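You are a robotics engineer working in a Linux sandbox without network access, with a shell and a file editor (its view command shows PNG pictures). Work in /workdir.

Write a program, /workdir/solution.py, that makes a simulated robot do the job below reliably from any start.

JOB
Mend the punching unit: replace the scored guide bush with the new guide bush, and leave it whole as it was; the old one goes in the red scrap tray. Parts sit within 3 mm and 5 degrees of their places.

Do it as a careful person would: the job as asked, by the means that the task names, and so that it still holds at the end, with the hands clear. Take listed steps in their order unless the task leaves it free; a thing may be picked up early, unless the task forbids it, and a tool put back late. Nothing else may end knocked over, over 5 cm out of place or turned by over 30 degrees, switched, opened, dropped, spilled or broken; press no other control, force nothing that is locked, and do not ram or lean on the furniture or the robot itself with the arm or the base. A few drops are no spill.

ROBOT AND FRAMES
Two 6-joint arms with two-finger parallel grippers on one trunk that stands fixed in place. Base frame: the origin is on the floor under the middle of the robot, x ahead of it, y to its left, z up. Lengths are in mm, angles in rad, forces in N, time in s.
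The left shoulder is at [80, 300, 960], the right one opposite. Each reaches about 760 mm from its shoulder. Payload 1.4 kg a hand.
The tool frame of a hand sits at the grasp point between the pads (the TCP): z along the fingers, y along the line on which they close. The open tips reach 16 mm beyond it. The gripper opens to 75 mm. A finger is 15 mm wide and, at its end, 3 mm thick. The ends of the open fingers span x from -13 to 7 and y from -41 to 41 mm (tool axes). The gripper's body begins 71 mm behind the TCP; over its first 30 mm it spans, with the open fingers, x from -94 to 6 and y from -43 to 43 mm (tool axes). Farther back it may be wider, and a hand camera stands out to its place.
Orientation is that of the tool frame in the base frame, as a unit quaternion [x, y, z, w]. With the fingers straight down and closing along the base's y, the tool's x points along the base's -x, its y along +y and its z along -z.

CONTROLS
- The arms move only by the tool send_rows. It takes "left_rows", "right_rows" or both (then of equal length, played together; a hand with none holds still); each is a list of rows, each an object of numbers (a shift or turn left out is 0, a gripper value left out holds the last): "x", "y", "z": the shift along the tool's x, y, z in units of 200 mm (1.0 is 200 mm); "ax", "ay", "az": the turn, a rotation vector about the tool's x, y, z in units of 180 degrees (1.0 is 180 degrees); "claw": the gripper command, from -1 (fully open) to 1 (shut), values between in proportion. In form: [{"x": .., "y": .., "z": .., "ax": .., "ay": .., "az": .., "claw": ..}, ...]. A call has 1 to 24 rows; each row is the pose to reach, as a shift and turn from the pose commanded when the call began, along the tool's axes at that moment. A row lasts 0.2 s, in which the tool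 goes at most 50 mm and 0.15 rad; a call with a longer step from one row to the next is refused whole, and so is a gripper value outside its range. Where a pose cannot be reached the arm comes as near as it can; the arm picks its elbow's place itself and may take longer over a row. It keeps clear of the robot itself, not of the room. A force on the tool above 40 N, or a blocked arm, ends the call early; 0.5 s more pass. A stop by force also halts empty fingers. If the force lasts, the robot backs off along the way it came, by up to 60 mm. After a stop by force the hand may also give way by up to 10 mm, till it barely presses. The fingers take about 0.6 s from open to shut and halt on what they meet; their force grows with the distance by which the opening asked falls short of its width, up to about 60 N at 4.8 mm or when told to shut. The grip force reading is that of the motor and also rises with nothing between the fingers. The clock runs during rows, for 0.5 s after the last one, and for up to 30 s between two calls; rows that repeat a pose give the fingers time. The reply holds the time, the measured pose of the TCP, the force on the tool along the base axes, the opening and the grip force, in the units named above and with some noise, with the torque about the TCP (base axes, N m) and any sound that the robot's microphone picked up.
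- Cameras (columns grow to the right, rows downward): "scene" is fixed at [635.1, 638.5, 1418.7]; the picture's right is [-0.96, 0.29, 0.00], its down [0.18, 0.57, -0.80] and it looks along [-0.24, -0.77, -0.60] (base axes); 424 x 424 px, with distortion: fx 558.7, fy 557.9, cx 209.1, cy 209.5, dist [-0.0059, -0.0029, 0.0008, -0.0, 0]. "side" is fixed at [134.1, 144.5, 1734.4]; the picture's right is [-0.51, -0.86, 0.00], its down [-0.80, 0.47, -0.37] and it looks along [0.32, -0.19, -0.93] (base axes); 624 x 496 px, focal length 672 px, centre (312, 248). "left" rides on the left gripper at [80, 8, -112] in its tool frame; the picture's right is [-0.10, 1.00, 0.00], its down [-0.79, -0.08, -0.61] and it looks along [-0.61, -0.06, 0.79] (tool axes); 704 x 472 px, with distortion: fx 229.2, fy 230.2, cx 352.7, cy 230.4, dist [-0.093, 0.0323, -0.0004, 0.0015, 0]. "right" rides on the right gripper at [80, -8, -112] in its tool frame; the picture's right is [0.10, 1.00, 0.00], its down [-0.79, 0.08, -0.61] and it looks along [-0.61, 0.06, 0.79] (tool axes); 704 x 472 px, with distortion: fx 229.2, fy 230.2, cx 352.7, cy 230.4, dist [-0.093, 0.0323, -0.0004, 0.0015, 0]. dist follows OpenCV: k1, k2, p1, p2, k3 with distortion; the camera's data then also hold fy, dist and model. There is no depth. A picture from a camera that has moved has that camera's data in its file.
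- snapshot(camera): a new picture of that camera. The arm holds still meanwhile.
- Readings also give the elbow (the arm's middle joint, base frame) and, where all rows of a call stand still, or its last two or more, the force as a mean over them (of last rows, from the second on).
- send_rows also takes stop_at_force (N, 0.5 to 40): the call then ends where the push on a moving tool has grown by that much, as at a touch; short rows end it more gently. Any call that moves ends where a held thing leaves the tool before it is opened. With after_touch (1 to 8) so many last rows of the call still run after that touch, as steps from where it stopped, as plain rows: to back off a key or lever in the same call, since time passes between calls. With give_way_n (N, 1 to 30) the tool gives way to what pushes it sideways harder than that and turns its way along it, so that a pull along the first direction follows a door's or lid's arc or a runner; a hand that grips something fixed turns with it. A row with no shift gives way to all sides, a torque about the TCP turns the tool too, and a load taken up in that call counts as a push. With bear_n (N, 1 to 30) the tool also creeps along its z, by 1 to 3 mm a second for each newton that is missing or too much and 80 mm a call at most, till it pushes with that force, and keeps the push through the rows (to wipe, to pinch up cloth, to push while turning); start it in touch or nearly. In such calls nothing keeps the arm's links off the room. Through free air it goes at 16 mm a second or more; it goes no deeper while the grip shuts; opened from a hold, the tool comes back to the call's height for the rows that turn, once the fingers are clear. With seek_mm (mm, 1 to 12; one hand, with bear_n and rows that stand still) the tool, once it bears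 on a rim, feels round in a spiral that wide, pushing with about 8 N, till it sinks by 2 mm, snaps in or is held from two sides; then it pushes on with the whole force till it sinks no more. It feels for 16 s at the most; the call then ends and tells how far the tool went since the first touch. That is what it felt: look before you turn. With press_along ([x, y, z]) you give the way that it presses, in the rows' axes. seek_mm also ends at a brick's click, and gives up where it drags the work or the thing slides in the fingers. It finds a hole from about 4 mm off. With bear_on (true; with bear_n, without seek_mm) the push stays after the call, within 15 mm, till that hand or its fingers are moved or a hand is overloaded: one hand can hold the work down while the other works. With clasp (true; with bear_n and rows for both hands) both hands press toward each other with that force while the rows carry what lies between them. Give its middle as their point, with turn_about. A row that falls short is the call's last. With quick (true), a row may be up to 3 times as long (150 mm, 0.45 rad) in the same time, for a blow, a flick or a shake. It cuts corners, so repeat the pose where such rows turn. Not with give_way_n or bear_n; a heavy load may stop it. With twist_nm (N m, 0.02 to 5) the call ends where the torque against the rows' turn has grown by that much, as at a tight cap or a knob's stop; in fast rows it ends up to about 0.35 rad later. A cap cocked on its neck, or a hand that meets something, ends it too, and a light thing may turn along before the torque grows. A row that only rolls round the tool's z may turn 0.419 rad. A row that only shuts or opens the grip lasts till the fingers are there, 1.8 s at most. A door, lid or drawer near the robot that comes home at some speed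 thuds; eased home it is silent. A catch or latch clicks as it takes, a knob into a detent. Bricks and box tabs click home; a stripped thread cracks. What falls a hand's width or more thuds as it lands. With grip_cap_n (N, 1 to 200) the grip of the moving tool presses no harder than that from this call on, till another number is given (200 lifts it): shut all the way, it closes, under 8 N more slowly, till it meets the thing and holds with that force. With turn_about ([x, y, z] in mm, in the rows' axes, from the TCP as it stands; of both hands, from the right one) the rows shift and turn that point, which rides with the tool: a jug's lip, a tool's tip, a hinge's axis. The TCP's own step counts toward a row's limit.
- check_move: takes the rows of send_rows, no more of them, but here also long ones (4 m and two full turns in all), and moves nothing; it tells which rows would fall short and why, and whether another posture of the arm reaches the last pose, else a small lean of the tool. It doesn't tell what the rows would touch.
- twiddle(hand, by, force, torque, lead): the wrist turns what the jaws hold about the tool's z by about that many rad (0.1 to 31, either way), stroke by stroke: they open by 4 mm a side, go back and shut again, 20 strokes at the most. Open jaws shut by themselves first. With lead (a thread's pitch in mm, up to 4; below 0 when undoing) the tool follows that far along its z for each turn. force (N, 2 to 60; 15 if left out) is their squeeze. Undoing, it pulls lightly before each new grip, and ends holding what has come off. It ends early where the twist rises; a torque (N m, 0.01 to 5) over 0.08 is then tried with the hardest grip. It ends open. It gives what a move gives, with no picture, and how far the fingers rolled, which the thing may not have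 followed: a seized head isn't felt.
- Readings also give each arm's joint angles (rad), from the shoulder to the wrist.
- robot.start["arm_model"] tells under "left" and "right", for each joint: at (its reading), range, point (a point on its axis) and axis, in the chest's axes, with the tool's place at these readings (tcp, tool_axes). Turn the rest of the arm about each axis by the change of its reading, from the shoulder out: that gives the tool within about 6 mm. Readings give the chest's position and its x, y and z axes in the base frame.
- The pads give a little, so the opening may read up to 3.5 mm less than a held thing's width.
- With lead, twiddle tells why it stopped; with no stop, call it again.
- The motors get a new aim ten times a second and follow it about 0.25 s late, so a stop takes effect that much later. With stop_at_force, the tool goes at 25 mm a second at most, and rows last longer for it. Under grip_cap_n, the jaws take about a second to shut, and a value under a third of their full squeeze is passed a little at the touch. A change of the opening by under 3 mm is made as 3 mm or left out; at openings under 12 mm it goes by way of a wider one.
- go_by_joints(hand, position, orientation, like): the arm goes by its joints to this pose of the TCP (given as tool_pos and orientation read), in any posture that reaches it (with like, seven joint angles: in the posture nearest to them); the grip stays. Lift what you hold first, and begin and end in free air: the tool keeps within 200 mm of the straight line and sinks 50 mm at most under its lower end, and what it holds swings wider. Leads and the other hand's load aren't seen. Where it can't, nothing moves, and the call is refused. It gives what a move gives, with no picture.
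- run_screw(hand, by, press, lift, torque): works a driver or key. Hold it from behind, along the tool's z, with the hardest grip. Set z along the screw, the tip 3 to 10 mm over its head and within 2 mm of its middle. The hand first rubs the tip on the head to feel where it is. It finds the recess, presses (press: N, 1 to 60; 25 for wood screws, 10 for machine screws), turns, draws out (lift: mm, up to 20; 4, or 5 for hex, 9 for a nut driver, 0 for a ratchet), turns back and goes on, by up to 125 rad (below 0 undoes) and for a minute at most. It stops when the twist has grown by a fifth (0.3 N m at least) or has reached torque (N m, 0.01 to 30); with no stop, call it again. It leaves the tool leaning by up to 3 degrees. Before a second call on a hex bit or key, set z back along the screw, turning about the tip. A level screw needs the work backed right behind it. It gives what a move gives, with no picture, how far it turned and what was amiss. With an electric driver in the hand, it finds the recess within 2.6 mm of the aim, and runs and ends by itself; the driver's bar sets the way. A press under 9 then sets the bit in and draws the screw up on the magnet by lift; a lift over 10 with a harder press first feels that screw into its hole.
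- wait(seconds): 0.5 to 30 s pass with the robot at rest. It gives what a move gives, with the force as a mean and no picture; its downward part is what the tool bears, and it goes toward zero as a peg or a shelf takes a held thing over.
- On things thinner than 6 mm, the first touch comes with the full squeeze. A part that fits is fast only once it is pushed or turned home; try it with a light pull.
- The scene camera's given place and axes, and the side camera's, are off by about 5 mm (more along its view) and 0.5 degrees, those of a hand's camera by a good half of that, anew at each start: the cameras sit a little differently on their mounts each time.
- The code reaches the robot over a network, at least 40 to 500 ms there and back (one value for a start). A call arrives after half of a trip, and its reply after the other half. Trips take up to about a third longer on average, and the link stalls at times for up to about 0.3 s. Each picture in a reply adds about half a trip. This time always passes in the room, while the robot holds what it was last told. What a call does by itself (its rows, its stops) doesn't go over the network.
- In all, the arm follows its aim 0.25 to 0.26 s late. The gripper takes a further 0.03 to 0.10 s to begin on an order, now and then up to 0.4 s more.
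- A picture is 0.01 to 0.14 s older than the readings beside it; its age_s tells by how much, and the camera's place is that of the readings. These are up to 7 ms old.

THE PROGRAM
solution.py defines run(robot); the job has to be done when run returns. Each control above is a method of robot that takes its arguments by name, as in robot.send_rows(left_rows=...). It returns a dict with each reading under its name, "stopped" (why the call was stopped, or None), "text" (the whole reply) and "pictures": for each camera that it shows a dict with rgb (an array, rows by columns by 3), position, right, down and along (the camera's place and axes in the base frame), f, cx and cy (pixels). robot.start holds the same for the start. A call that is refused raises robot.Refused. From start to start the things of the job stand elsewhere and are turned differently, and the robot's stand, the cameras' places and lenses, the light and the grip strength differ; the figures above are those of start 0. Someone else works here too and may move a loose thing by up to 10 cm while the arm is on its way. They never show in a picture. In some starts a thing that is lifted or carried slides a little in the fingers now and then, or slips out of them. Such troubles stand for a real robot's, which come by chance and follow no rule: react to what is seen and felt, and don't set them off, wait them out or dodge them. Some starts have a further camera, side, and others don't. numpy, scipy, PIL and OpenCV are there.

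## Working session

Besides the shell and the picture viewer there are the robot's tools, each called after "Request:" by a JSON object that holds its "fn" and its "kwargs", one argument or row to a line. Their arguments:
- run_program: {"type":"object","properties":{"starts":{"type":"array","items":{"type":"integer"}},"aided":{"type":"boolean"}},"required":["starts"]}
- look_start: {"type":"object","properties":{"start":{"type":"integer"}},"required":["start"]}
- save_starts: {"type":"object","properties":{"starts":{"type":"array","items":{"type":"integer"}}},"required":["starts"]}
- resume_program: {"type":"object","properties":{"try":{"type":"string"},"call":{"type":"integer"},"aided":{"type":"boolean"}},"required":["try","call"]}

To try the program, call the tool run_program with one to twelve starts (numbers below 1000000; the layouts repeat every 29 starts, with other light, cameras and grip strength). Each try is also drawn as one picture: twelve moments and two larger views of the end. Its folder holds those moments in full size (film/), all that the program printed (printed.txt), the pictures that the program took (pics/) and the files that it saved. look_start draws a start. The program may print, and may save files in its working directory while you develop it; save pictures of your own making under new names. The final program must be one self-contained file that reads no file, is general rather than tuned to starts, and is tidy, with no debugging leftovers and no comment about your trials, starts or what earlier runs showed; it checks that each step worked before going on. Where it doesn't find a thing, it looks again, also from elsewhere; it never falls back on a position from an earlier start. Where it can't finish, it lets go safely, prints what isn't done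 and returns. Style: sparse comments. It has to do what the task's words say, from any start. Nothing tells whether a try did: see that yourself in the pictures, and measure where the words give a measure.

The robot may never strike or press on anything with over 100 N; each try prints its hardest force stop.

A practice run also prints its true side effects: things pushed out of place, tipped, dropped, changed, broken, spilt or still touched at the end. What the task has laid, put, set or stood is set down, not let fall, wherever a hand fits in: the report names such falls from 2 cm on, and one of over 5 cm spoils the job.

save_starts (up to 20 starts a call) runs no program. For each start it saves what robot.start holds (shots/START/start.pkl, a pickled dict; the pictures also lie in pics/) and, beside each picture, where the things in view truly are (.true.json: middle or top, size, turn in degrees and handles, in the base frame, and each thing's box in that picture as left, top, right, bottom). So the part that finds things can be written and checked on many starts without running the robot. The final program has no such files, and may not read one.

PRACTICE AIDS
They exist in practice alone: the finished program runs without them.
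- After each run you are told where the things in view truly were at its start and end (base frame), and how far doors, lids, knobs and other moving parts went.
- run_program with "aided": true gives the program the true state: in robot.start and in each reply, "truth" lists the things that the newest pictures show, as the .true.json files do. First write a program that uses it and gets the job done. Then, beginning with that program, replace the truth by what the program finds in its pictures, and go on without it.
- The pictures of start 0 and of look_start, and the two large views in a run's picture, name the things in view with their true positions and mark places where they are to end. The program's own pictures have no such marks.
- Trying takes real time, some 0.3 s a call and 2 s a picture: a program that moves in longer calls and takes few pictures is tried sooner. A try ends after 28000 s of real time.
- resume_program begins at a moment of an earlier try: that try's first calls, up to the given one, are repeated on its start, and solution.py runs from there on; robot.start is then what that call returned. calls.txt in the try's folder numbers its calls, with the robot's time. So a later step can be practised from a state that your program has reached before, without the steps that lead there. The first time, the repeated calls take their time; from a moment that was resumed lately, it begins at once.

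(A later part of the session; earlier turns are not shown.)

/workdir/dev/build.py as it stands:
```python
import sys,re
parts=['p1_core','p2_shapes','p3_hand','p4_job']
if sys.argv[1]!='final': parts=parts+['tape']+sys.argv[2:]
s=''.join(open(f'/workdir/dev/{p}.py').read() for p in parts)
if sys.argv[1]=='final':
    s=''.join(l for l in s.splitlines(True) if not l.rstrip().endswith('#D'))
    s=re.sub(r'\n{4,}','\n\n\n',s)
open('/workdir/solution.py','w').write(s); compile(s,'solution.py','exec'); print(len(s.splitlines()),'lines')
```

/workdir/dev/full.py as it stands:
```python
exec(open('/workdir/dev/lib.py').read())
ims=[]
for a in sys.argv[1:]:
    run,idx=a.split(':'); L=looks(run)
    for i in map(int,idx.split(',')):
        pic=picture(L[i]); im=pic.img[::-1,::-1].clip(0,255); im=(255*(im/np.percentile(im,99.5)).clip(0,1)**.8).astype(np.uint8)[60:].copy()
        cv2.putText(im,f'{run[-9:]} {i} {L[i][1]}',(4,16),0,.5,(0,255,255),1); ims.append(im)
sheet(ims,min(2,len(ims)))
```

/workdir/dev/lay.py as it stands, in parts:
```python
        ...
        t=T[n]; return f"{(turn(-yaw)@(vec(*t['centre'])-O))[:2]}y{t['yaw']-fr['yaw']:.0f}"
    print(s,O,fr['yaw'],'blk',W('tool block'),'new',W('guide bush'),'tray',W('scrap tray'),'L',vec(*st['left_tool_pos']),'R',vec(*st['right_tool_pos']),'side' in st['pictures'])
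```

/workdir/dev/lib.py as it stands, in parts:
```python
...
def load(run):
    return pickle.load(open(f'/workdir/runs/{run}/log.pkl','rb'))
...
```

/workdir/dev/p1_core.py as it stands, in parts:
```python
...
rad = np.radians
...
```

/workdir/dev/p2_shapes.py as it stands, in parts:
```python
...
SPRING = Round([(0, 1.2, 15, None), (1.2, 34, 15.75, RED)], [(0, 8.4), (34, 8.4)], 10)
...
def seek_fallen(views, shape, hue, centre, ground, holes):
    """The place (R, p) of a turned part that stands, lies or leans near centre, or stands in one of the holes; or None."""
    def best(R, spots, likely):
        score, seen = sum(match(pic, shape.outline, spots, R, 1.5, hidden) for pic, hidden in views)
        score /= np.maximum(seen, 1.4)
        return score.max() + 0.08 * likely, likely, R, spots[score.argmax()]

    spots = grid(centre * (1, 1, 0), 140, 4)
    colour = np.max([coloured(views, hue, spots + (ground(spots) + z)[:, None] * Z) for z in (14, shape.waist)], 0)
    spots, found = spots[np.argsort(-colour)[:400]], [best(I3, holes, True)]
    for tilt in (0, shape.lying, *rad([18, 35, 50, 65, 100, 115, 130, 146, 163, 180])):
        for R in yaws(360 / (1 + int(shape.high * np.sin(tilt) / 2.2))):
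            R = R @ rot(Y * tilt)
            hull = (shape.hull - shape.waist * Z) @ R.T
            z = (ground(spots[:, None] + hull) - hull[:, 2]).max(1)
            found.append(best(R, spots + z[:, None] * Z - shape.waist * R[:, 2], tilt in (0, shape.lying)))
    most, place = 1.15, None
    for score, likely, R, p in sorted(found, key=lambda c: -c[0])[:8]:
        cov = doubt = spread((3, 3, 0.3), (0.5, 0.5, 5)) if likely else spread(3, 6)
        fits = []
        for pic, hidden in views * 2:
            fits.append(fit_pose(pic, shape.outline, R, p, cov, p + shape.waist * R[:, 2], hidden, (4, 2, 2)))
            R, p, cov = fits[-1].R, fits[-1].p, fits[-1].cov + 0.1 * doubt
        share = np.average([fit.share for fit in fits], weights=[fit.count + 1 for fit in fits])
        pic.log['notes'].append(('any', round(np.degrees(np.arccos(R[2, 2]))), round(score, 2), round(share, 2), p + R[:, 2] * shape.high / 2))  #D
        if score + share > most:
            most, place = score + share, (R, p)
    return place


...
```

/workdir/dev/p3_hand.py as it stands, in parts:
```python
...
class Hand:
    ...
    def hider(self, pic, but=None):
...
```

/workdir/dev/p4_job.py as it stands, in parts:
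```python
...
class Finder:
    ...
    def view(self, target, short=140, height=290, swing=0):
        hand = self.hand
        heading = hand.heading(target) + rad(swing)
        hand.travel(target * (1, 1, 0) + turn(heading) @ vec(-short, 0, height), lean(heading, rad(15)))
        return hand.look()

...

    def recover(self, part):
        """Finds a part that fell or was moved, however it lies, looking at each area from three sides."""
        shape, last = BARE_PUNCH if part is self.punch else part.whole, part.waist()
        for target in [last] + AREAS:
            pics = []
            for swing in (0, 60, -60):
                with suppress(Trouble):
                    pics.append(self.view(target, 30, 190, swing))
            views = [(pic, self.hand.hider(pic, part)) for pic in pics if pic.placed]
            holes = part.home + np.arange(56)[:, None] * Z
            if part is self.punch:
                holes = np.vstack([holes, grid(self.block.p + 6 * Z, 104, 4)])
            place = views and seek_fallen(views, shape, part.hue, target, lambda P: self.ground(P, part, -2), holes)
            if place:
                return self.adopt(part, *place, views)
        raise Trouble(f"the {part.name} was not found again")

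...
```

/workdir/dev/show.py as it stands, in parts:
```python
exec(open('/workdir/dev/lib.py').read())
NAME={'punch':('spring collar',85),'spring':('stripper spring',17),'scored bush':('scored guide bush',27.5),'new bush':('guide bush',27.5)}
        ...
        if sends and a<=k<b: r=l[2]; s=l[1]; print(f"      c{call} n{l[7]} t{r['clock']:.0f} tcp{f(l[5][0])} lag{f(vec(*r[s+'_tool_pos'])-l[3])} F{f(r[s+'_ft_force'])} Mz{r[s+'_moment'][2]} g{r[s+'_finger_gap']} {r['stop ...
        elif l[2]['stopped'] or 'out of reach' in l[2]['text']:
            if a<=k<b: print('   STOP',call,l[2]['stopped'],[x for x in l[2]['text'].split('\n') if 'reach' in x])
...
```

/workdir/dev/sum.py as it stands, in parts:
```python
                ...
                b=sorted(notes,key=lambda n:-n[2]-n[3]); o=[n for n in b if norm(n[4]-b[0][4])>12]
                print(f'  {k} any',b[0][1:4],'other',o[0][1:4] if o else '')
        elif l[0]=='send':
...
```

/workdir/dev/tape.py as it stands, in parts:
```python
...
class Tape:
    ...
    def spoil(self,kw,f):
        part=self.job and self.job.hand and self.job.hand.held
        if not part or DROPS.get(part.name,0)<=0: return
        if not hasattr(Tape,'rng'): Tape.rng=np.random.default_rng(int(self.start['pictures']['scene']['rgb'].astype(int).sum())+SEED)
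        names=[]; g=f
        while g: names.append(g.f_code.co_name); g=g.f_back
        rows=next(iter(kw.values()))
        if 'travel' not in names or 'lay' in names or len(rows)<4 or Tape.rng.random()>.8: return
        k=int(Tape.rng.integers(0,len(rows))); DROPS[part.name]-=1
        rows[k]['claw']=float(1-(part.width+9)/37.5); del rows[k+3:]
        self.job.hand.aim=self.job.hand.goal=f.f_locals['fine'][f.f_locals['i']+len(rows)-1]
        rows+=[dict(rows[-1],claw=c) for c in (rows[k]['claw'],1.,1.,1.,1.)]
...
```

```bash
cd /workdir; python3 dev/sum.py runs/028*
```

```text
== 028_start2 
 19 c68 drop spring (-0 28 121)
  22 any (1, np.float64(0.93), np.float64(0.92)) other (130, np.float64(0.42), np.float64(0.34))
  found spring (0 0 109) t0 err (-1 -0 0) T 0
 40 c154 drop scored bush (-19 126 135)
  43 any (80, np.float64(0.47), np.float64(0.81)) other (126, np.float64(0.38), np.float64(0.48))
  found scored bush (-113 83 15) t80 err (1 -1 0) T 80
  turn 43 at 43 sw/pitch -28 33 -> (-9 222 4) -60 33
  54 any (81, np.float64(0.45), np.float64(0.73)) other (79, np.float64(0.42), np.float64(0.53))
  found scored bush (-13 219 20) t81 err (-1 -1 1) T 81
 59 c215 drop new bush (-51 -183 54)
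  61 any (1, np.float64(0.88), np.float64(0.81)) other 
  62 unplaced recover 0.14
  found new bush (-56 -181 27) t0 err (1 1 -0) T 0
 67 c238 drop new bush (-56 -180 41)
  69 any (1, np.float64(0.87), np.float64(0.83)) other (27, np.float64(0.74), np.float64(0.62))
  found new bush (-62 -182 27) t0 err (1 -0 -0) T 0
== 028_start27 Trouble: the rows must be a list of 1 to 24 entries | Not done: put the scored bush in the scrap tray; fit the new bush; put back the spring; put back the punch and its collar | 
 21 c70 drop spring (1 36 119)
  24 any (90, np.float64(0.74), np.float64(0.66)) other 
  found spring (18 43 97) t90 err (-0 -0 0) T 90
  turn 31 at 18 sw/pitch -60 45 -> (-80 120 0) -45 -45
  34 any (0, np.float64(0.94), np.float64(0.81)) other 
  found spring (-83 119 17) t0 err (1 -0 -0) T 0
 46 c165 drop scored bush (9 6 120)
== 028_start9 
 33 c125 drop scored bush (-36 205 86)
  36 any (43, np.float64(0.54), np.float64(0.9)) other 
  found scored bush (-58 187 31) t43 err (2 -1 0) T 43
  turn 18 at 43 sw/pitch -31 39 -> (-9 221 4) -30 -4
  47 any (1, np.float64(0.86), np.float64(0.88)) other 
  found scored bush (-8 221 32) t0 err (1 -1 1) T 0
 52 c182 drop new bush (-75 24 89)
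  55 any (1, np.float64(0.87), np.float64(0.83)) other 
  found new bush (-79 21 27) t0 err (1 0 -0) T 0
 60 c207 drop new bush (-78 23 66)
  63 any (0, np.float64(0.89), np.float64(0.82)) other 
  found new bush (-83 19 27) t0 err (2 -0 0) T 0
 82 c358 drop spring (2 2 120)
  85 any (89, np.float64(0.62), np.float64(0.68)) other 
  found spring (-7 44 97) t91 err (1 1 -0) T 90
  turn 58 at 18 sw/pitch 55 -21 -> (0 118 82) 0 70
  92 unplaced release 0.57
  95 any (1, np.float64(0.64), np.float64(0.8)) other (57, np.float64(0.41), np.float64(0.39))
  found spring (5 127 99) t0 err (0 -0 0) T 0
 100 c417 drop spring (1 45 119)
  103 any (178, np.float64(0.84), np.float64(0.94)) other 
  found spring (-1 68 96) t0 err (4 -2 -3) T 0
```

```bash
cd /workdir
sed -i "s/round(score, 2), round(share, 2), p + R/round(float(score), 2), round(float(share), 2), p + R/" dev/p2_shapes.py
sed -i "s/b\[0\]\[1:4\],'other',o\[0\]\[1:4\] if o else ''/*b[0][1:4],'other',*(o[0][1:4] if o else '')/" dev/sum.py
python3 - <<'E'
p='/workdir/dev/tape.py'; s=open(p).read()
s=s.replace("len(rows)<4 or Tape.rng.random()>.8","Tape.rng.random()>(.15 if 'rise' in names else len(rows)/13)").replace("k=int(Tape.rng.integers(0,len(rows)))","k=int(Tape.rng.integers(0,min(16,len(rows))))")
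open(p,'w').write(s)
E
python3 dev/show.py 028_start9 101 105 | cut -c1-420;  python3 dev/show.py 028_start2 52 55 | cut -c1-420; python3 dev/full.py 028_start9:101,102,103 028_start2:53
```

```text
101 c420 recover 0.94/257 tcp(-25.5 30.2 190.5) g0.0 
102 c423 recover 0.96/152 tcp(-0.1 22.9 190.4) g0.0 
103 c427 recover 0.96/252 tcp(-26.2 57.5 216.3) g0.0 any 1 0.9 0.86 (-4.2 69.3 98.1)|any 178 0.84 0.94 (-2.0 68.4 96.0)|any 178 0.65 0.91 (-2.1 68.5 96.2)|any 91 0.6 0.32 (0.6 66.9 97.6)|any 89 0.59 0.35 (1.2 68.0 97.6)|any 178 0.58 0.9 (-2.2 68.5 96.3)|any 2 0.58 0.92 (-2.3 68.6 95.7)|any 2 0.58 0.92 (-2.3 68.6 95.7)
   found spring (-1.3 68.3 79.0) (0.0 0.0 1.0) 17.6
   plan spring (35.2 27.3 34.0)
104 c429 grasp 0.99/212 tcp(-5.5 68.1 161.8) g53.1 seek 0.88 0.66 85 (-2.2 71.9 79.0)
52 c193 recover 1.00/29 tcp(-16.3 196.5 195.1) g57.5 
53 c195 recover 1.00/25 tcp(10.8 185.0 191.4) g57.5 
54 c198 recover 0.98/289 tcp(-22.0 227.3 197.8) g57.5 any 81 0.45 0.73 (-12.7 219.1 19.9)|any 79 0.42 0.53 (-27.1 193.1 19.3)|any 82 0.39 0.47 (26.9 248.0 20.3)|any 162 0.38 0.47 (-24.2 131.1 134.8)|any 126 0.37 0.49 (-13.2 218.6 29.1)|any 80 0.37 0.39 (-26.4 198.0 19.8)|any 114 0.36 0.55 (-12.8 218.8 24.4)|any 79 0.36 0.46 (-32.8 193.2 19.6)
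   found scored bush (-38.3 228.1 15.6) (0.9 -0.3 0.2) 43.35
   plan new bush (14.3 -8.5 18.0)
```

View /tmp/v.png

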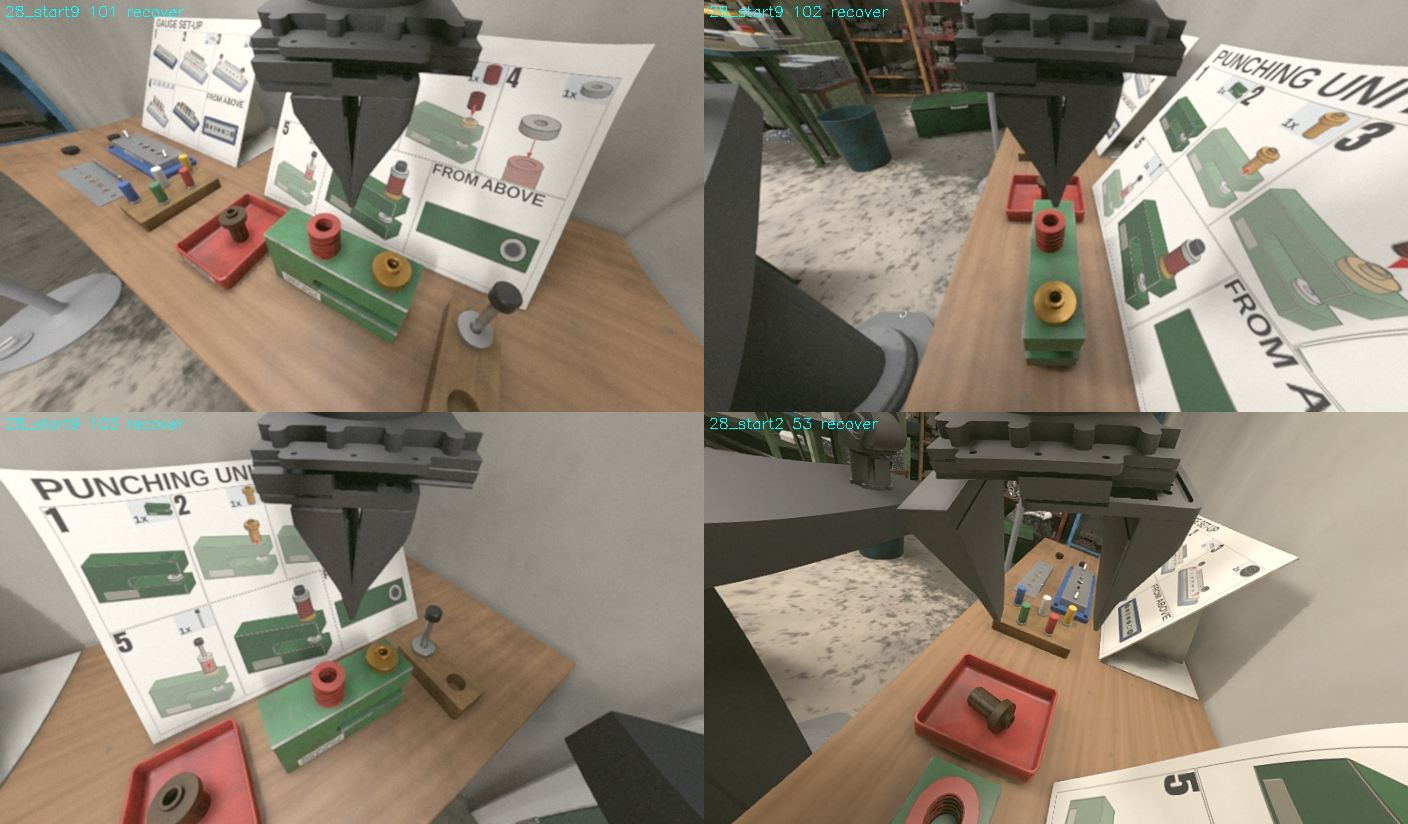

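```bash
cd /workdir && python3 - <<'E'
p='dev/p4_job.py'; s=open(p).read()
old=s[s.index("            pics = []\n"):s.index("            holes = part.home")]
s=s.replace(old,'''            views = list(islice(self.views(target, part), 3))
''')
s=s.replace('''    def recover(self''','''    def views(self, target, part):
        for swing, short in ((0, 40), (-55, 40), (55, 40), (25, 110), (-25, 110), (-85, 70), (85, 70)):
            with suppress(Trouble):
                pic = self.view(target, short, 190, swing)
                if pic.placed:
                    yield pic, self.hand.hider(pic, part)

    def recover(self''')
open(p,'w').write(s)
p='dev/p2_shapes.py'; s=open(p).read()
s=s.replace('''    for tilt in (0, shape.lying, *rad([18, 35, 50, 65, 100, 115, 130, 146, 163, 180])):''','''    for tilt in (0, shape.lying, *rad(np.linspace(18, 66, 4)), *rad(np.linspace(100, 180, 6 * (shape is not SPRING)))):''')
open(p,'w').write(s)
E
python3 dev/build.py dev xd
```

```text
1571 lines
```

Request:
{"fn": "run_program", "kwargs": {
  "starts": [1,6,12,18,27,20],
  "aided": true
}}

```text
start 1: the program ran to its end; ended at 723 s after 242 calls; force stops 0; side effects: pu bush on the floor; pu worn on the floor; pu worn was dropped, not set down; picture: runs/029_start1/film.png
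truly, at the start (base frame, mm): guide bush middle [489.0, -293.0, 767.0], turned -157.0 degrees; stripper spring middle [483.0, -122.0, 849.0], turned -90.0 degrees; spring collar middle [483.0, -122.0, 871.0], turned -90.0 degrees; headed punch middle [483.0, -122.0, 838.0], turned -90.0 degrees; scored guide bush middle [483.0, -122.0, 811.0], turned -90.0 degrees; red scrap tray top [473.0, 100.0, 744.0], turned -90.0 degrees; tool block middle [463.0, -215.0, 755.0], turned -90.0 degrees; punching unit frame middle [483.0, -66.0, 781.0], turned -90.0 degrees; scrap tray middle [473.0, 100.0, 754.0], turned -90.0 degrees; green plug gauge middle [449.0, 253.0, 773.0], turned -90.0 degrees; blue plug gauge middle [425.0, 297.0, 773.0], turned -90.0 degrees; red plug gauge middle [497.0, 253.0, 773.0], turned -90.0 degrees; white plug gauge middle [473.0, 297.0, 773.0], turned -90.0 degrees; gauge block middle [473.0, 275.0, 751.0], turned -90.0 degrees; yellow plug gauge middle [521.0, 297.0, 773.0], turned -90.0 degrees; leaflet middle [680.0, -69.0, 873.0], turned -86.0 degrees
truly, at the end (base frame, mm): guide bush middle [343.0, -434.0, 16.0], turned -95.0 degrees; stripper spring middle [484.0, -20.0, 839.0], turned -74.0 degrees; spring collar middle [497.0, -212.0, 775.0], turned -101.0 degrees; headed punch middle [497.0, -212.0, 798.0], turned -101.0 degrees; scored guide bush middle [245.0, -320.0, 16.0], turned 153.0 degrees; red scrap tray top [473.0, 100.0, 744.0], turned -90.0 degrees; leaflet middle [680.0, -69.0, 873.0], turned -86.0 degrees; punching unit frame middle [483.0, -66.0, 781.0], turned -90.0 degrees; tool block middle [463.0, -213.0, 755.0], turned -90.0 degrees; blue plug gauge middle [425.0, 297.0, 773.0], turned -90.0 degrees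; green plug gauge middle [449.0, 253.0, 773.0], turned -90.0 degrees; white plug gauge middle [473.0, 297.0, 773.0], turned -90.0 degrees; scrap tray middle [473.0, 100.0, 754.0], turned -90.0 degrees; red plug gauge middle [497.0, 253.0, 773.0], turned -90.0 degrees; gauge block middle [473.0, 275.0, 751.0], turned -90.0 degrees; yellow plug gauge middle [521.0, 297.0, 773.0], turned -90.0 degrees
Trouble: the scored bush was not found again
Trouble: the new bush was not found again
Not done: put the scored bush in the scrap tray; fit the new bush; put back the spring; put back the punch and its collar

start 6: the program ran to its end; ended at 420 s after 254 calls; force stops 0; side effects: none; picture: runs/029_start6/film.png
truly, at the start (base frame, mm): guide bush middle [502.0, -300.0, 767.0], turned -93.0 degrees; stripper spring middle [483.0, -122.0, 849.0], turned -90.0 degrees; spring collar middle [483.0, -122.0, 871.0], turned -90.0 degrees; headed punch middle [483.0, -122.0, 838.0], turned -90.0 degrees; scored guide bush middle [483.0, -122.0, 811.0], turned -90.0 degrees; red scrap tray top [473.0, 100.0, 744.0], turned -90.0 degrees; tool block middle [463.0, -215.0, 755.0], turned -90.0 degrees; punching unit frame middle [483.0, -66.0, 781.0], turned -90.0 degrees; scrap tray middle [473.0, 100.0, 754.0], turned -90.0 degrees; green plug gauge middle [449.0, 253.0, 773.0], turned -90.0 degrees; blue plug gauge middle [425.0, 297.0, 773.0], turned -90.0 degrees; red plug gauge middle [497.0, 253.0, 773.0], turned -90.0 degrees; white plug gauge middle [473.0, 297.0, 773.0], turned -90.0 degrees; gauge block middle [473.0, 275.0, 751.0], turned -90.0 degrees; yellow plug gauge middle [521.0, 297.0, 773.0], turned -90.0 degrees; leaflet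 middle [654.0, -194.0, 873.0], turned -92.0 degrees
truly, at the end (base frame, mm): guide bush middle [406.0, -116.0, 756.0], turned -151.0 degrees; stripper spring middle [482.0, -42.0, 839.0], turned -82.0 degrees; spring collar middle [496.0, -216.0, 775.0], turned -103.0 degrees; headed punch middle [496.0, -216.0, 798.0], turned -99.0 degrees; scored guide bush middle [534.0, -14.0, 756.0], turned -64.0 degrees; red scrap tray top [473.0, 100.0, 744.0], turned -90.0 degrees; punching unit frame middle [483.0, -67.0, 781.0], turned -90.0 degrees; tool block middle [463.0, -215.0, 755.0], turned -90.0 degrees; scrap tray middle [473.0, 100.0, 754.0], turned -90.0 degrees; leaflet middle [656.0, -194.0, 873.0], turned -92.0 degrees; blue plug gauge middle [425.0, 297.0, 773.0], turned -90.0 degrees; green plug gauge middle [449.0, 253.0, 773.0], turned -90.0 degrees; white plug gauge middle [473.0, 297.0, 773.0], turned -90.0 degrees; red plug gauge middle [497.0, 253.0, 773.0], turned -90.0 degrees; gauge block middle [473.0, 275.0, 751.0], turned -90.0 degrees; yellow plug gauge middle [521.0, 297.0, 773.0], turned -90.0 degrees
Trouble: the scored bush lies where it can't be gripped
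Trouble: a place is out of the arm's reach
Not done: put the scored bush in the scrap tray; fit the new bush; put back the spring; put back the punch and its collar

start 12: the program ran to its end; ended at 635 s after 243 calls; force stops 0; side effects: none; picture: runs/029_start12/film.png
truly, at the start (base frame, mm): guide bush middle [442.0, -291.0, 767.0], turned -108.0 degrees; stripper spring middle [483.0, -122.0, 849.0], turned -90.0 degrees; spring collar middle [483.0, -122.0, 871.0], turned -90.0 degrees; headed punch middle [483.0, -122.0, 838.0], turned -90.0 degrees; scored guide bush middle [483.0, -122.0, 811.0], turned -90.0 degrees; red scrap tray top [473.0, 100.0, 744.0], turned -90.0 degrees; blue plug gauge middle [425.0, 297.0, 773.0], turned -90.0 degrees; green plug gauge middle [449.0, 253.0, 773.0], turned -90.0 degrees; white plug gauge middle [473.0, 297.0, 773.0], turned -90.0 degrees; red plug gauge middle [497.0, 253.0, 773.0], turned -90.0 degrees; tool block middle [463.0, -215.0, 755.0], turned -90.0 degrees; gauge block middle [473.0, 275.0, 751.0], turned -90.0 degrees; yellow plug gauge middle [521.0, 297.0, 773.0], turned -90.0 degrees; stamped bracket middle [417.0, 470.0, 751.0], turned -90.0 degrees; punching unit frame middle [483.0, -66.0, 781.0], turned -90.0 degrees; scrap tray middle [473.0, 100.0, 754.0], turned -90.0 degrees
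truly, at the end (base frame, mm): guide bush middle [473.0, -276.0, 756.0], turned -88.0 degrees; stripper spring middle [484.0, -53.0, 839.0], turned -83.0 degrees; spring collar middle [495.0, -215.0, 775.0], turned -101.0 degrees; headed punch middle [495.0, -215.0, 798.0], turned -105.0 degrees; scored guide bush middle [474.0, 103.0, 759.0], turned 91.0 degrees; red scrap tray top [479.0, 103.0, 744.0], turned -89.0 degrees; leaflet middle [681.0, -161.0, 873.0], turned -87.0 degrees; punching unit frame middle [483.0, -67.0, 781.0], turned -90.0 degrees; tool block middle [462.0, -215.0, 755.0], turned -90.0 degrees; blue plug gauge middle [425.0, 297.0, 773.0], turned -90.0 degrees; green plug gauge middle [449.0, 253.0, 773.0], turned -90.0 degrees; white plug gauge middle [473.0, 297.0, 773.0], turned -90.0 degrees; scrap tray middle [479.0, 103.0, 754.0], turned -89.0 degrees; red plug gauge middle [497.0, 253.0, 773.0], turned -90.0 degrees; gauge block middle [473.0, 275.0, 751.0], turned -90.0 degrees; yellow plug gauge middle [521.0, 297.0, 773.0], turned -90.0 degrees
Trouble: the new bush was not found again
Not done: fit the new bush; put back the spring; put back the punch and its collar

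start 18: the program ran to its end; ended at 1097 s after 409 calls; force stops 0; side effects: none; picture: runs/029_start18/film.png
truly, at the start (base frame, mm): guide bush middle [628.0, 225.0, 767.0], turned -8.0 degrees; stripper spring middle [534.0, 220.0, 849.0], turned -45.0 degrees; spring collar middle [534.0, 220.0, 871.0], turned -45.0 degrees; headed punch middle [534.0, 220.0, 838.0], turned -45.0 degrees; scored guide bush middle [534.0, 220.0, 811.0], turned -45.0 degrees; red scrap tray top [370.0, 370.0, 744.0], turned -45.0 degrees; scrap tray middle [370.0, 370.0, 754.0], turned -45.0 degrees; green plug gauge middle [245.0, 461.0, 773.0], turned -45.0 degrees; punching unit frame middle [495.0, 259.0, 781.0], turned -45.0 degrees; red plug gauge middle [279.0, 495.0, 773.0], turned -45.0 degrees; door middle [298.0, -511.0, 999.0], turned to 0.0 degrees (shut 0.0, open 100.0); blue plug gauge middle [197.0, 475.0, 773.0], turned -45.0 degrees; white plug gauge middle [231.0, 509.0, 773.0], turned -45.0 degrees; gauge block middle [246.0, 494.0, 751.0], turned -45.0 degrees; yellow plug gauge middle [264.0, 543.0, 773.0], turned -45.0 degrees; leaflet middle [666.0, 383.0, 873.0], turned -45.0 degrees
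truly, at the end (base frame, mm): guide bush middle [572.0, 198.0, 767.0], turned 104.0 degrees; stripper spring middle [452.0, 242.0, 757.0], turned -61.0 degrees; spring collar middle [609.0, 165.0, 775.0], turned -35.0 degrees; headed punch middle [608.0, 166.0, 798.0], turned -34.0 degrees; scored guide bush middle [376.0, 365.0, 760.0], turned -7.0 degrees; red scrap tray top [370.0, 370.0, 744.0], turned -45.0 degrees; door middle [298.0, -511.0, 999.0], turned to 0.0 degrees (shut 0.0, open 100.0); punching unit frame middle [495.0, 259.0, 781.0], turned -45.0 degrees; leaflet middle [666.0, 383.0, 873.0], turned -45.0 degrees; tool block middle [586.0, 139.0, 755.0], turned -45.0 degrees; scrap tray middle [370.0, 370.0, 754.0], turned -45.0 degrees; red plug gauge middle [279.0, 495.0, 773.0], turned -45.0 degrees; green plug gauge middle [245.0, 461.0, 773.0], turned -45.0 degrees; gauge block middle [246.0, 494.0, 751.0], turned -45.0 degrees; yellow plug gauge middle [264.0, 543.0, 773.0], turned -45.0 degrees; white plug gauge middle [231.0, 509.0, 773.0], turned -45.0 degrees
truly, parts that move: door turns from 0 (shut) to 100 (open) degrees: 0 at the start, 0 to 0 on the way, 0 at the end
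Trouble: the new bush was not found again
Not done: fit the new bush; put back the spring; put back the punch and its collar

start 27: the program ran to its end; ended at 619 s after 402 calls; force stops 0; side effects: pu worn was dropped, not set down; picture: runs/029_start27/film.png
truly, at the start (base frame, mm): guide bush middle [527.0, 255.0, 767.0], turned -63.0 degrees; stripper spring middle [463.0, 220.0, 849.0], turned -45.0 degrees; spring collar middle [463.0, 220.0, 871.0], turned -45.0 degrees; headed punch middle [463.0, 220.0, 838.0], turned -45.0 degrees; scored guide bush middle [463.0, 220.0, 811.0], turned -45.0 degrees; red scrap tray top [299.0, 370.0, 744.0], turned -45.0 degrees; scrap tray middle [299.0, 370.0, 754.0], turned -45.0 degrees; punching unit frame middle [424.0, 259.0, 781.0], turned -45.0 degrees; door middle [228.0, -511.0, 999.0], turned to 0.0 degrees (shut 0.0, open 100.0); green plug gauge middle [174.0, 461.0, 773.0], turned -45.0 degrees; red plug gauge middle [208.0, 495.0, 773.0], turned -45.0 degrees; blue plug gauge middle [126.0, 475.0, 773.0], turned -45.0 degrees; white plug gauge middle [160.0, 509.0, 773.0], turned -45.0 degrees; gauge block middle [175.0, 494.0, 751.0], turned -45.0 degrees; yellow plug gauge middle [194.0, 543.0, 773.0], turned -45.0 degrees; tool block middle [515.0, 140.0, 755.0], turned -45.0 degrees
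truly, at the end (base frame, mm): guide bush middle [463.0, 221.0, 811.0], turned -92.0 degrees; stripper spring middle [463.0, 221.0, 849.0], turned -60.0 degrees; spring collar middle [462.0, 220.0, 871.0], turned -31.0 degrees; headed punch middle [463.0, 221.0, 838.0], turned -20.0 degrees; scored guide bush middle [279.0, 265.0, 756.0], turned -67.0 degrees; red scrap tray top [299.0, 370.0, 744.0], turned -45.0 degrees; door middle [228.0, -511.0, 999.0], turned to 0.0 degrees (shut 0.0, open 100.0); punching unit frame middle [424.0, 259.0, 781.0], turned -45.0 degrees; scrap tray middle [299.0, 370.0, 754.0], turned -45.0 degrees; tool block middle [515.0, 140.0, 755.0], turned -45.0 degrees; green plug gauge middle [174.0, 461.0, 773.0], turned -45.0 degrees; leaflet middle [619.0, 355.0, 873.0], turned -45.0 degrees; red plug gauge middle [208.0, 495.0, 773.0], turned -45.0 degrees; blue plug gauge middle [126.0, 475.0, 773.0], turned -45.0 degrees; gauge block middle [175.0, 494.0, 751.0], turned -45.0 degrees; yellow plug gauge middle [194.0, 543.0, 773.0], turned -45.0 degrees
truly, parts that move: door turns from 0 (shut) to 100 (open) degrees: 0 at the start, 0 to 0 on the way, 0 at the end
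Trouble: the arm was stopped on its way
Not done: put the scored bush in the scrap tray

start 20: the program ran to its end; ended at 1147 s after 516 calls; force stops 0; side effects: none; picture: runs/029_start20/film.png
truly, at the start (base frame, mm): guide bush middle [422.0, -298.0, 767.0], turned 178.0 degrees; stripper spring middle [483.0, -122.0, 849.0], turned -90.0 degrees; spring collar middle [483.0, -122.0, 871.0], turned -90.0 degrees; headed punch middle [483.0, -122.0, 838.0], turned -90.0 degrees; scored guide bush middle [483.0, -122.0, 811.0], turned -90.0 degrees; red scrap tray top [473.0, 100.0, 744.0], turned -90.0 degrees; tool block middle [463.0, -215.0, 755.0], turned -90.0 degrees; punching unit frame middle [483.0, -66.0, 781.0], turned -90.0 degrees; scrap tray middle [473.0, 100.0, 754.0], turned -90.0 degrees; green plug gauge middle [449.0, 253.0, 773.0], turned -90.0 degrees; blue plug gauge middle [425.0, 297.0, 773.0], turned -90.0 degrees; red plug gauge middle [497.0, 253.0, 773.0], turned -90.0 degrees; white plug gauge middle [473.0, 297.0, 773.0], turned -90.0 degrees; gauge block middle [473.0, 275.0, 751.0], turned -90.0 degrees; yellow plug gauge middle [521.0, 297.0, 773.0], turned -90.0 degrees; leaflet middle [682.0, -151.0, 873.0], turned -90.0 degrees
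truly, at the end (base frame, mm): guide bush middle [483.0, -122.0, 811.0], turned -111.0 degrees; stripper spring middle [482.0, -123.0, 849.0], turned -103.0 degrees; spring collar middle [482.0, -123.0, 871.0], turned -88.0 degrees; headed punch middle [482.0, -123.0, 838.0], turned -88.0 degrees; scored guide bush middle [440.0, 83.0, 771.0], turned -31.0 degrees; red scrap tray top [473.0, 100.0, 744.0], turned -90.0 degrees; tool block middle [463.0, -215.0, 755.0], turned -90.0 degrees; punching unit frame middle [483.0, -66.0, 781.0], turned -90.0 degrees; blue plug gauge middle [425.0, 297.0, 773.0], turned -90.0 degrees; green plug gauge middle [449.0, 253.0, 773.0], turned -90.0 degrees; white plug gauge middle [473.0, 297.0, 773.0], turned -90.0 degrees; red plug gauge middle [497.0, 253.0, 773.0], turned -90.0 degrees; gauge block middle [473.0, 275.0, 751.0], turned -90.0 degrees; yellow plug gauge middle [521.0, 297.0, 773.0], turned -90.0 degrees; stamped bracket middle [417.0, 470.0, 751.0], turned -90.0 degrees; leaflet middle [682.0, -151.0, 873.0], turned -90.0 degrees
```

```bash
cd /workdir; mkdir -p dev/old/ctx7b && cp dev/p[1-4]_*.py dev/tape.py dev/old/ctx7b/; python3 dev/sum.py runs/029* | grep -v unplaced | cut -c1-130
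```

```text
== 029_start1 Trouble: the scored bush was not found again | Trouble: the new bush was not found again | Not done: put the scored 
 33 c132 drop scored bush (-7 68 147)
  36 any 47 0.47 0.53 other 135 0.39 0.52
  40 any 46 0.4 0.63 other 147 0.42 0.5
  43 any 101 0.42 0.55 other 80 0.32 0.32
  47 any 91 0.36 0.54 other 44 0.34 0.45
  50 any 81 0.39 0.41 other 48 0.39 0.35
 55 c196 drop new bush (5 -85 166)
  58 any 60 0.3 0.42 other 80 0.32 0.23
  61 any 80 0.48 0.43 other 46 0.34 0.49
  64 any 100 0.42 0.51 other 80 0.4 0.5
  68 any 138 0.38 0.5 other 68 0.38 0.38
  71 any 36 0.33 0.34 other 41 0.35 0.31
== 029_start12 Trouble: the new bush was not found again | Not done: fit the new bush; put back the spring; put back the punch and
 19 c68 drop spring (-0 95 107)
  22 any 1 0.69 0.83 other 91 0.44 0.33
  found spring (0 71 99) t0 err (-1 2 0) T 0
 32 c122 drop scored bush (-20 144 129)
  35 any 81 0.52 0.8 other 131 0.4 0.54
  found scored bush (-59 155 16) t81 err (4 -2 1) T 81
  turn 173 at 43 sw/pitch -34 51 -> (-9 222 4) -45 50
  51 any 81 0.77 0.9 other 154 0.4 0.46
  found scored bush (-8 223 20) t81 err (1 -2 1) T 81
 56 c203 drop new bush (-34 -141 142)
  59 any 50 0.44 0.54 other 169 0.45 0.37
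  62 any 128 0.4 0.52 other 126 0.35 0.37
  65 any 170 0.45 0.36 other 79 0.4 0.4
  69 any 61 0.4 0.47 other 116 0.39 0.47
  72 any 54 0.33 0.45 other 56 0.4 0.36
== 029_start18 Trouble: the new bush was not found again | Not done: fit the new bush; put back the spring; put back the punch and
 23 c81 drop spring (1 -0 119)
  26 any 1 0.92 0.93 other 42 0.42 0.44
  found spring (0 0 109) t0 err (0 -0 0) T 0
 32 c108 drop spring (-0 28 120)
  35 any 1 0.91 0.87 other 14 0.45 0.45
  found spring (0 0 109) t0 err (0 -0 0) T 0
  STOP stopped in row 10 (left hand): the held thing left the tool; the comma
 41 c136 drop spring (-3 81 116)
  44 any 0 1.0 0.94 other
  found spring (-18 80 99) t0 err (1 -1 -0) T 0
 55 c191 drop scored bush (-14 94 137)
  58 any 0 0.57 0.86 other 120 0.42 0.58
  found scored bush (-14 69 142) t0 err (1 0 -1) T 0
 63 c217 drop scored bush (-20 107 137)
  66 any 81 0.48 0.83 other 170 0.45 0.43
  found scored bush (-68 120 16) t81 err (1 -2 0) T 81
  turn 63 at 10 sw/pitch 96 27 -> (-5 219 4) 90 28
  77 any 81 0.49 0.65 other 150 0.42 0.46
  80 any 175 0.47 0.52 other 167 0.4 0.5
  85 any 114 0.31 0.39 other 129 0.34 0.34
  88 any 81 0.52 0.78 other 154 0.41 0.46
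  found scored bush (-9 213 20) t81 err (-0 -1 0) T 81
 95 c308 drop new bush (1 -6 118)
  98 any 78 0.66 0.6 other 107 0.37 0.49
  found new bush (-12 9 98) t78 err (1 -1 3) T 70
  turn 44 at 43 sw/pitch 15 27 -> (0 118 82) 90 -51
  108 any 1 0.72 0.77 other 45 0.42 0.49
  found new bush (-4 118 108) t0 err (1 -1 -1) T 0
 113 c366 drop new bush (2 -2 115)
  116 any 161 0.32 0.57 other 80 0.32 0.42
  119 any 81 0.32 0.44 other 49 0.35 0.33
  124 any 147 0.3 0.66 other 146 0.36 0.42
  128 any 44 0.47 0.6 other 132 0.38 0.5
  131 any 81 0.35 0.35 other 130 0.38 0.31
== 029_start20 
 19 c67 drop spring (2 106 106)
  22 any 1 0.83 0.8 other 90 0.53 0.3
  found spring (12 93 99) t0 err (-1 2 0) T 0
 33 c124 drop scored bush (-8 76 140)
  36 any 1 0.67 0.85 other 50 0.44 0.47
  found scored bush (-5 49 109) t0 err (2 0 0) T 0
 41 c152 drop scored bush (-15 90 143)
  45 any 0 0.79 0.88 other 51 0.47 0.78
  found scored bush (-14 62 109) t0 err (1 -0 0) T 0
 58 c207 drop new bush (-58 -175 55)
  61 any 81 0.38 0.55 other 156 0.36 0.38
  64 any 150 0.33 0.58 other 50 0.39 0.41
  67 any 81 0.44 0.76 other 80 0.4 0.35
  found new bush (-96 -186 16) t81 err (1 2 -0) T 81
  turn 33 at 43 sw/pitch 20 39 -> (-80 0 0) 75 -42
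 68 c228 the new bush is not where it was
  71 any 80 0.67 0.76 other 157 0.47 0.4
  found new bush (-94 -182 16) t80 err (3 7 0) T 81
  turn 42 at 43 sw/pitch 19 45 -> (-80 120 0) 75 -35
  83 any 1 0.79 0.86 other
  found new bush (-82 119 28) t0 err (0 0 1) T 0
 84 c276 the new bush is not where it was
  87 any 81 0.54 0.74 other 66 0.41 0.38
  found new bush (-66 48 16) t81 err (1 1 0) T 81
  turn 106 at 43 sw/pitch 75 -21 -> (0 55 82) 30 60
  97 any 0 0.62 0.76 other 45 0.39 0.5
  found new bush (-2 47 108) t0 err (1 -3 -1) T 0
 102 c327 drop new bush (2 52 125)
  105 any 0 0.75 0.78 other 31 0.45 0.51
  found new bush (-2 49 109) t0 err (1 -2 -0) T 0
 120 c398 drop spring (12 96 106)
  123 any 0 0.86 0.81 other
  found spring (10 94 99) t0 err (-0 2 0) T 0
== 029_start27 Trouble: the arm was stopped on its way | Not done: put the scored bush in the scrap tray | 
 23 c80 drop spring (0 35 119)
  26 any 20 0.61 0.81 other 46 0.56 0.49
  found spring (-3 9 113) t20 err (-1 1 0) T 20
  turn 5 at 18 sw/pitch -15 21 -> (0 55 82) -15 1
  36 any 1 0.93 0.93 other
  found spring (-3 56 98) t0 err (0 0 -1) T 0
 55 c192 drop scored bush (-14 104 137)
  58 any 81 0.36 0.82 other 154 0.37 0.48
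  found scored bush (-97 162 16) t81 err (1 -0 0) T 81
  turn 46 at 10 sw/pitch 17 15 -> (-7 219 4) 90 15
 74 c281 drop spring (3 47 117)
  77 any 1 0.96 0.95 other 90 0.58 0.45
  found spring (5 66 99) t0 err (0 0 -0) T 0
== 029_start6 Trouble: the scored bush lies where it can't be gripped | Trouble: a place is out of the arm's reach | Not done: put
 21 c77 drop spring (1 107 104)
  24 any 0 0.75 0.86 other
  found spring (-0 83 99) t0 err (1 3 -0) T 0
 34 c129 drop scored bush (0 18 135)
  37 any 80 0.59 0.87 other 48 0.48 0.52
  found scored bush (50 104 16) t80 err (-1 -5 -0) T 81
 43 c160 drop new bush (9 -64 168)
  47 any 145 0.64 0.65 other 104 0.44 0.49
  found new bush (-71 -93 54) t145 err (4 -1 -3) T 147
  turn 495 at 43 sw/pitch -24 -21 -> (-80 60 0) -90 44
 58 c229 the fingers did not get round the new bush
  turn 384 at 10 sw/pitch -17 -15 -> (-80 0 0) -90 50
```

```bash
cd /workdir && python3 dev/show.py 029_start27 58 62 s | cut -c1-200 | grep -v " any "| head -12; python3 dev/show.py 029_start6 48 70 | cut -c1-150 | grep -v " any "; python3 - <<'E'
exec(open('/workdir/dev/lib.py').read())
for l in load('029_start27'):
    if l[0]=='send' and 'out of reach' in l[2]['text']: print(l[2]['text'][:420].replace('\n',' / ')); print(l[2]['left_joint angles'],l[2]['left_tool_pos'],l[2]['right_tool_pos']); break
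E
python3 dev/full.py 029_start12:57,58,59 029_start20:60
```

```text
   found scored bush (-117.2 179.7 11.7) (0.7 -0.7 0.2) 43.35
      c202 n13 t358 tcp(-125.5 290.9 291.5) lag(2.3 2.7 2.3) F(2.5 -2.4 2.7) Mz0.06 g0.0  
59 c203 find 0.89/263 tcp(-118.7 292.8 289.3) g0.0 seek 0.78 0.44 109 (-6.8 219.1 -0.0)
   turn scored bush 46 10 24 17 15 (-6.8 219.1 4.0) 90 15
      c204 n16 t363 tcp(-119.1 265.1 220.9) lag(-71.6 60.5 148.4) F(-1.1 0.2 1.9) Mz-0.04 g40.0  
      c205 n6 t365 tcp(-120.5 262.5 256.2) lag(2.0 -0.5 -5.7) F(-1.4 0.7 -3.4) Mz-0.04 g40.0  
      c206 n14 t366 tcp(-119.3 247.6 209.7) lag(-63.2 45.5 135.3) F(0.7 1.7 1.9) Mz0.0 g40.0  
      c207 n5 t368 tcp(-117.9 246.2 248.6) lag(3.4 -0.6 -4.4) F(-1.7 -0.4 -2.8) Mz0.03 g40.0  
      c208 n3 t369 tcp(-117.8 246.1 248.6) lag(3.5 -0.6 -4.4) F(-0.5 -0.6 -1.5) Mz0.0 g60.0  
      c209 n8 t371 tcp(-117.7 245.4 307.7) lag(3.6 -1.3 -4.3) F(-1.2 0.9 -3.4) Mz-0.06 g60.0  
   plan new bush (27.5 -36.8 10.0)
      c210 n23 t378 tcp(74.6 -14.3 92.1) lag(4.2 6.2 3.9) F(-3.3 0.7 1.4) Mz0.06 g57.0  
48 c174 grasp 0.94/256 tcp(-59.8 -97.9 153.3) g51.5 seek 0.6 0.65 125 (-88.2 -91.4 77.0)
49 c176 close_in 1.00/206 tcp(-61.6 -92.4 71.6) g51.5 seek 0.7 0.72 133 (-89.1 -90.7 77.0)
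50 c185 close_in 1.00/206 tcp(-57.5 -91.3 69.3) g51.5 seek 0.71 0.69 127 (-89.2 -90.4 77.0)
51 c187 close_in 1.00/205 tcp(-58.7 -91.6 70.7) g51.5 seek 0.73 0.69 128 (-89.3 -90.6 77.0)
52 c196 close_in 0.99/203 tcp(-57.4 -90.1 69.7) g51.5 seek 0.74 0.63 116 (-89.3 -90.7 77.0)
53 c198 close_in 1.00/202 tcp(-58.8 -89.9 71.4) g51.5 seek 0.74 0.68 125 (-89.3 -90.6 77.0)
54 c207 close_in 1.00/204 tcp(-57.4 -89.3 70.3) g51.5 seek 0.73 0.69 127 (-89.2 -90.3 77.0)
55 c209 close_in 1.00/203 tcp(-58.5 -90.3 71.3) g51.5 seek 0.71 0.68 126 (-89.3 -90.3 77.0)
56 c218 close_in 1.00/208 tcp(-57.0 -91.3 70.0) g51.5 seek 0.69 0.69 127 (-88.9 -89.8 77.0)
57 c220 close_in 1.00/208 tcp(-58.0 -92.9 71.1) g51.5 seek 0.71 0.7 129 (-89.0 -89.9 77.0)
58 c229 close_in 1.00/207 tcp(-56.7 -90.0 69.3) g51.5 seek 0.71 0.7 130 (-89.0 -89.8 77.0)
   astray the fingers did not get round the new bush
   turn new bush 384 10 24 -17 -15 (-80.0 0.0 0.0) -90 50
59 c232 grasp 0.98/181 tcp(-83.7 -91.0 115.5) g40.3 seek 0.59 0.65 125 (-88.2 -90.2 77.0)
60 c234 close_in 0.99/176 tcp(-85.4 -91.2 83.2) g40.3 seek 0.53 0.68 130 (-88.3 -90.0 77.0)
61 c239 close_in 1.00/183 tcp(-80.6 -91.3 75.5) g40.3 seek 0.59 0.67 126 (-88.4 -90.0 77.0)
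62 c241 grasp 0.99/199 tcp(-80.5 -92.0 75.2) g23.0 
63 c244 lay 0.89/203 tcp(-95.9 23.9 130.1) g23.0 part(-98.3 28.7 123.8) tilt(25.8 -50.7) err(2.1 -3.1 0.0) T84 held 0.79 81 (-0.1 0.8 0.0) (0.5 0.3 0.
64 c247 lay 0.78/100 tcp(-94.2 19.3 29.8) g23.0 part(-96.8 24.6 23.4) tilt(26.3 -50.2) err(0.8 -3.0 1.3) T82 
65 c251 release 0.82/91 tcp(-87.9 21.6 20.4) g23.0 part(-90.4 26.9 14.0) tilt(25.1 -50.8) err(1.7 -2.0 2.1) T81 
clock: 363.0 / left_tool_pos: [186.1, 313.3, 965.1] / left_orientation: [-0.109, 0.979, 0.011, 0.17] / left_ft_force: [-1.1, 0.2, 1.9] / left_moment: [0.01, 0.07, -0.04] / left_finger_gap: 40.0 / left_finger_force: 0.1 / left_joint angles: [-0.112, -0.745, 0.0, 2.349, 1.197, 1.593, 0.106] / left_elbow: [-98.1, 282.0, 1153.9] / left hand out of reach, approached as far as the arm can: row 4 (row 4: the arm would meet the robot's body; 
[-0.112, -0.745, 0.0, 2.349, 1.197, 1.593, 0.106] [186.1, 313.3, 965.1] [288.2, -300.2, 1051.3]
```

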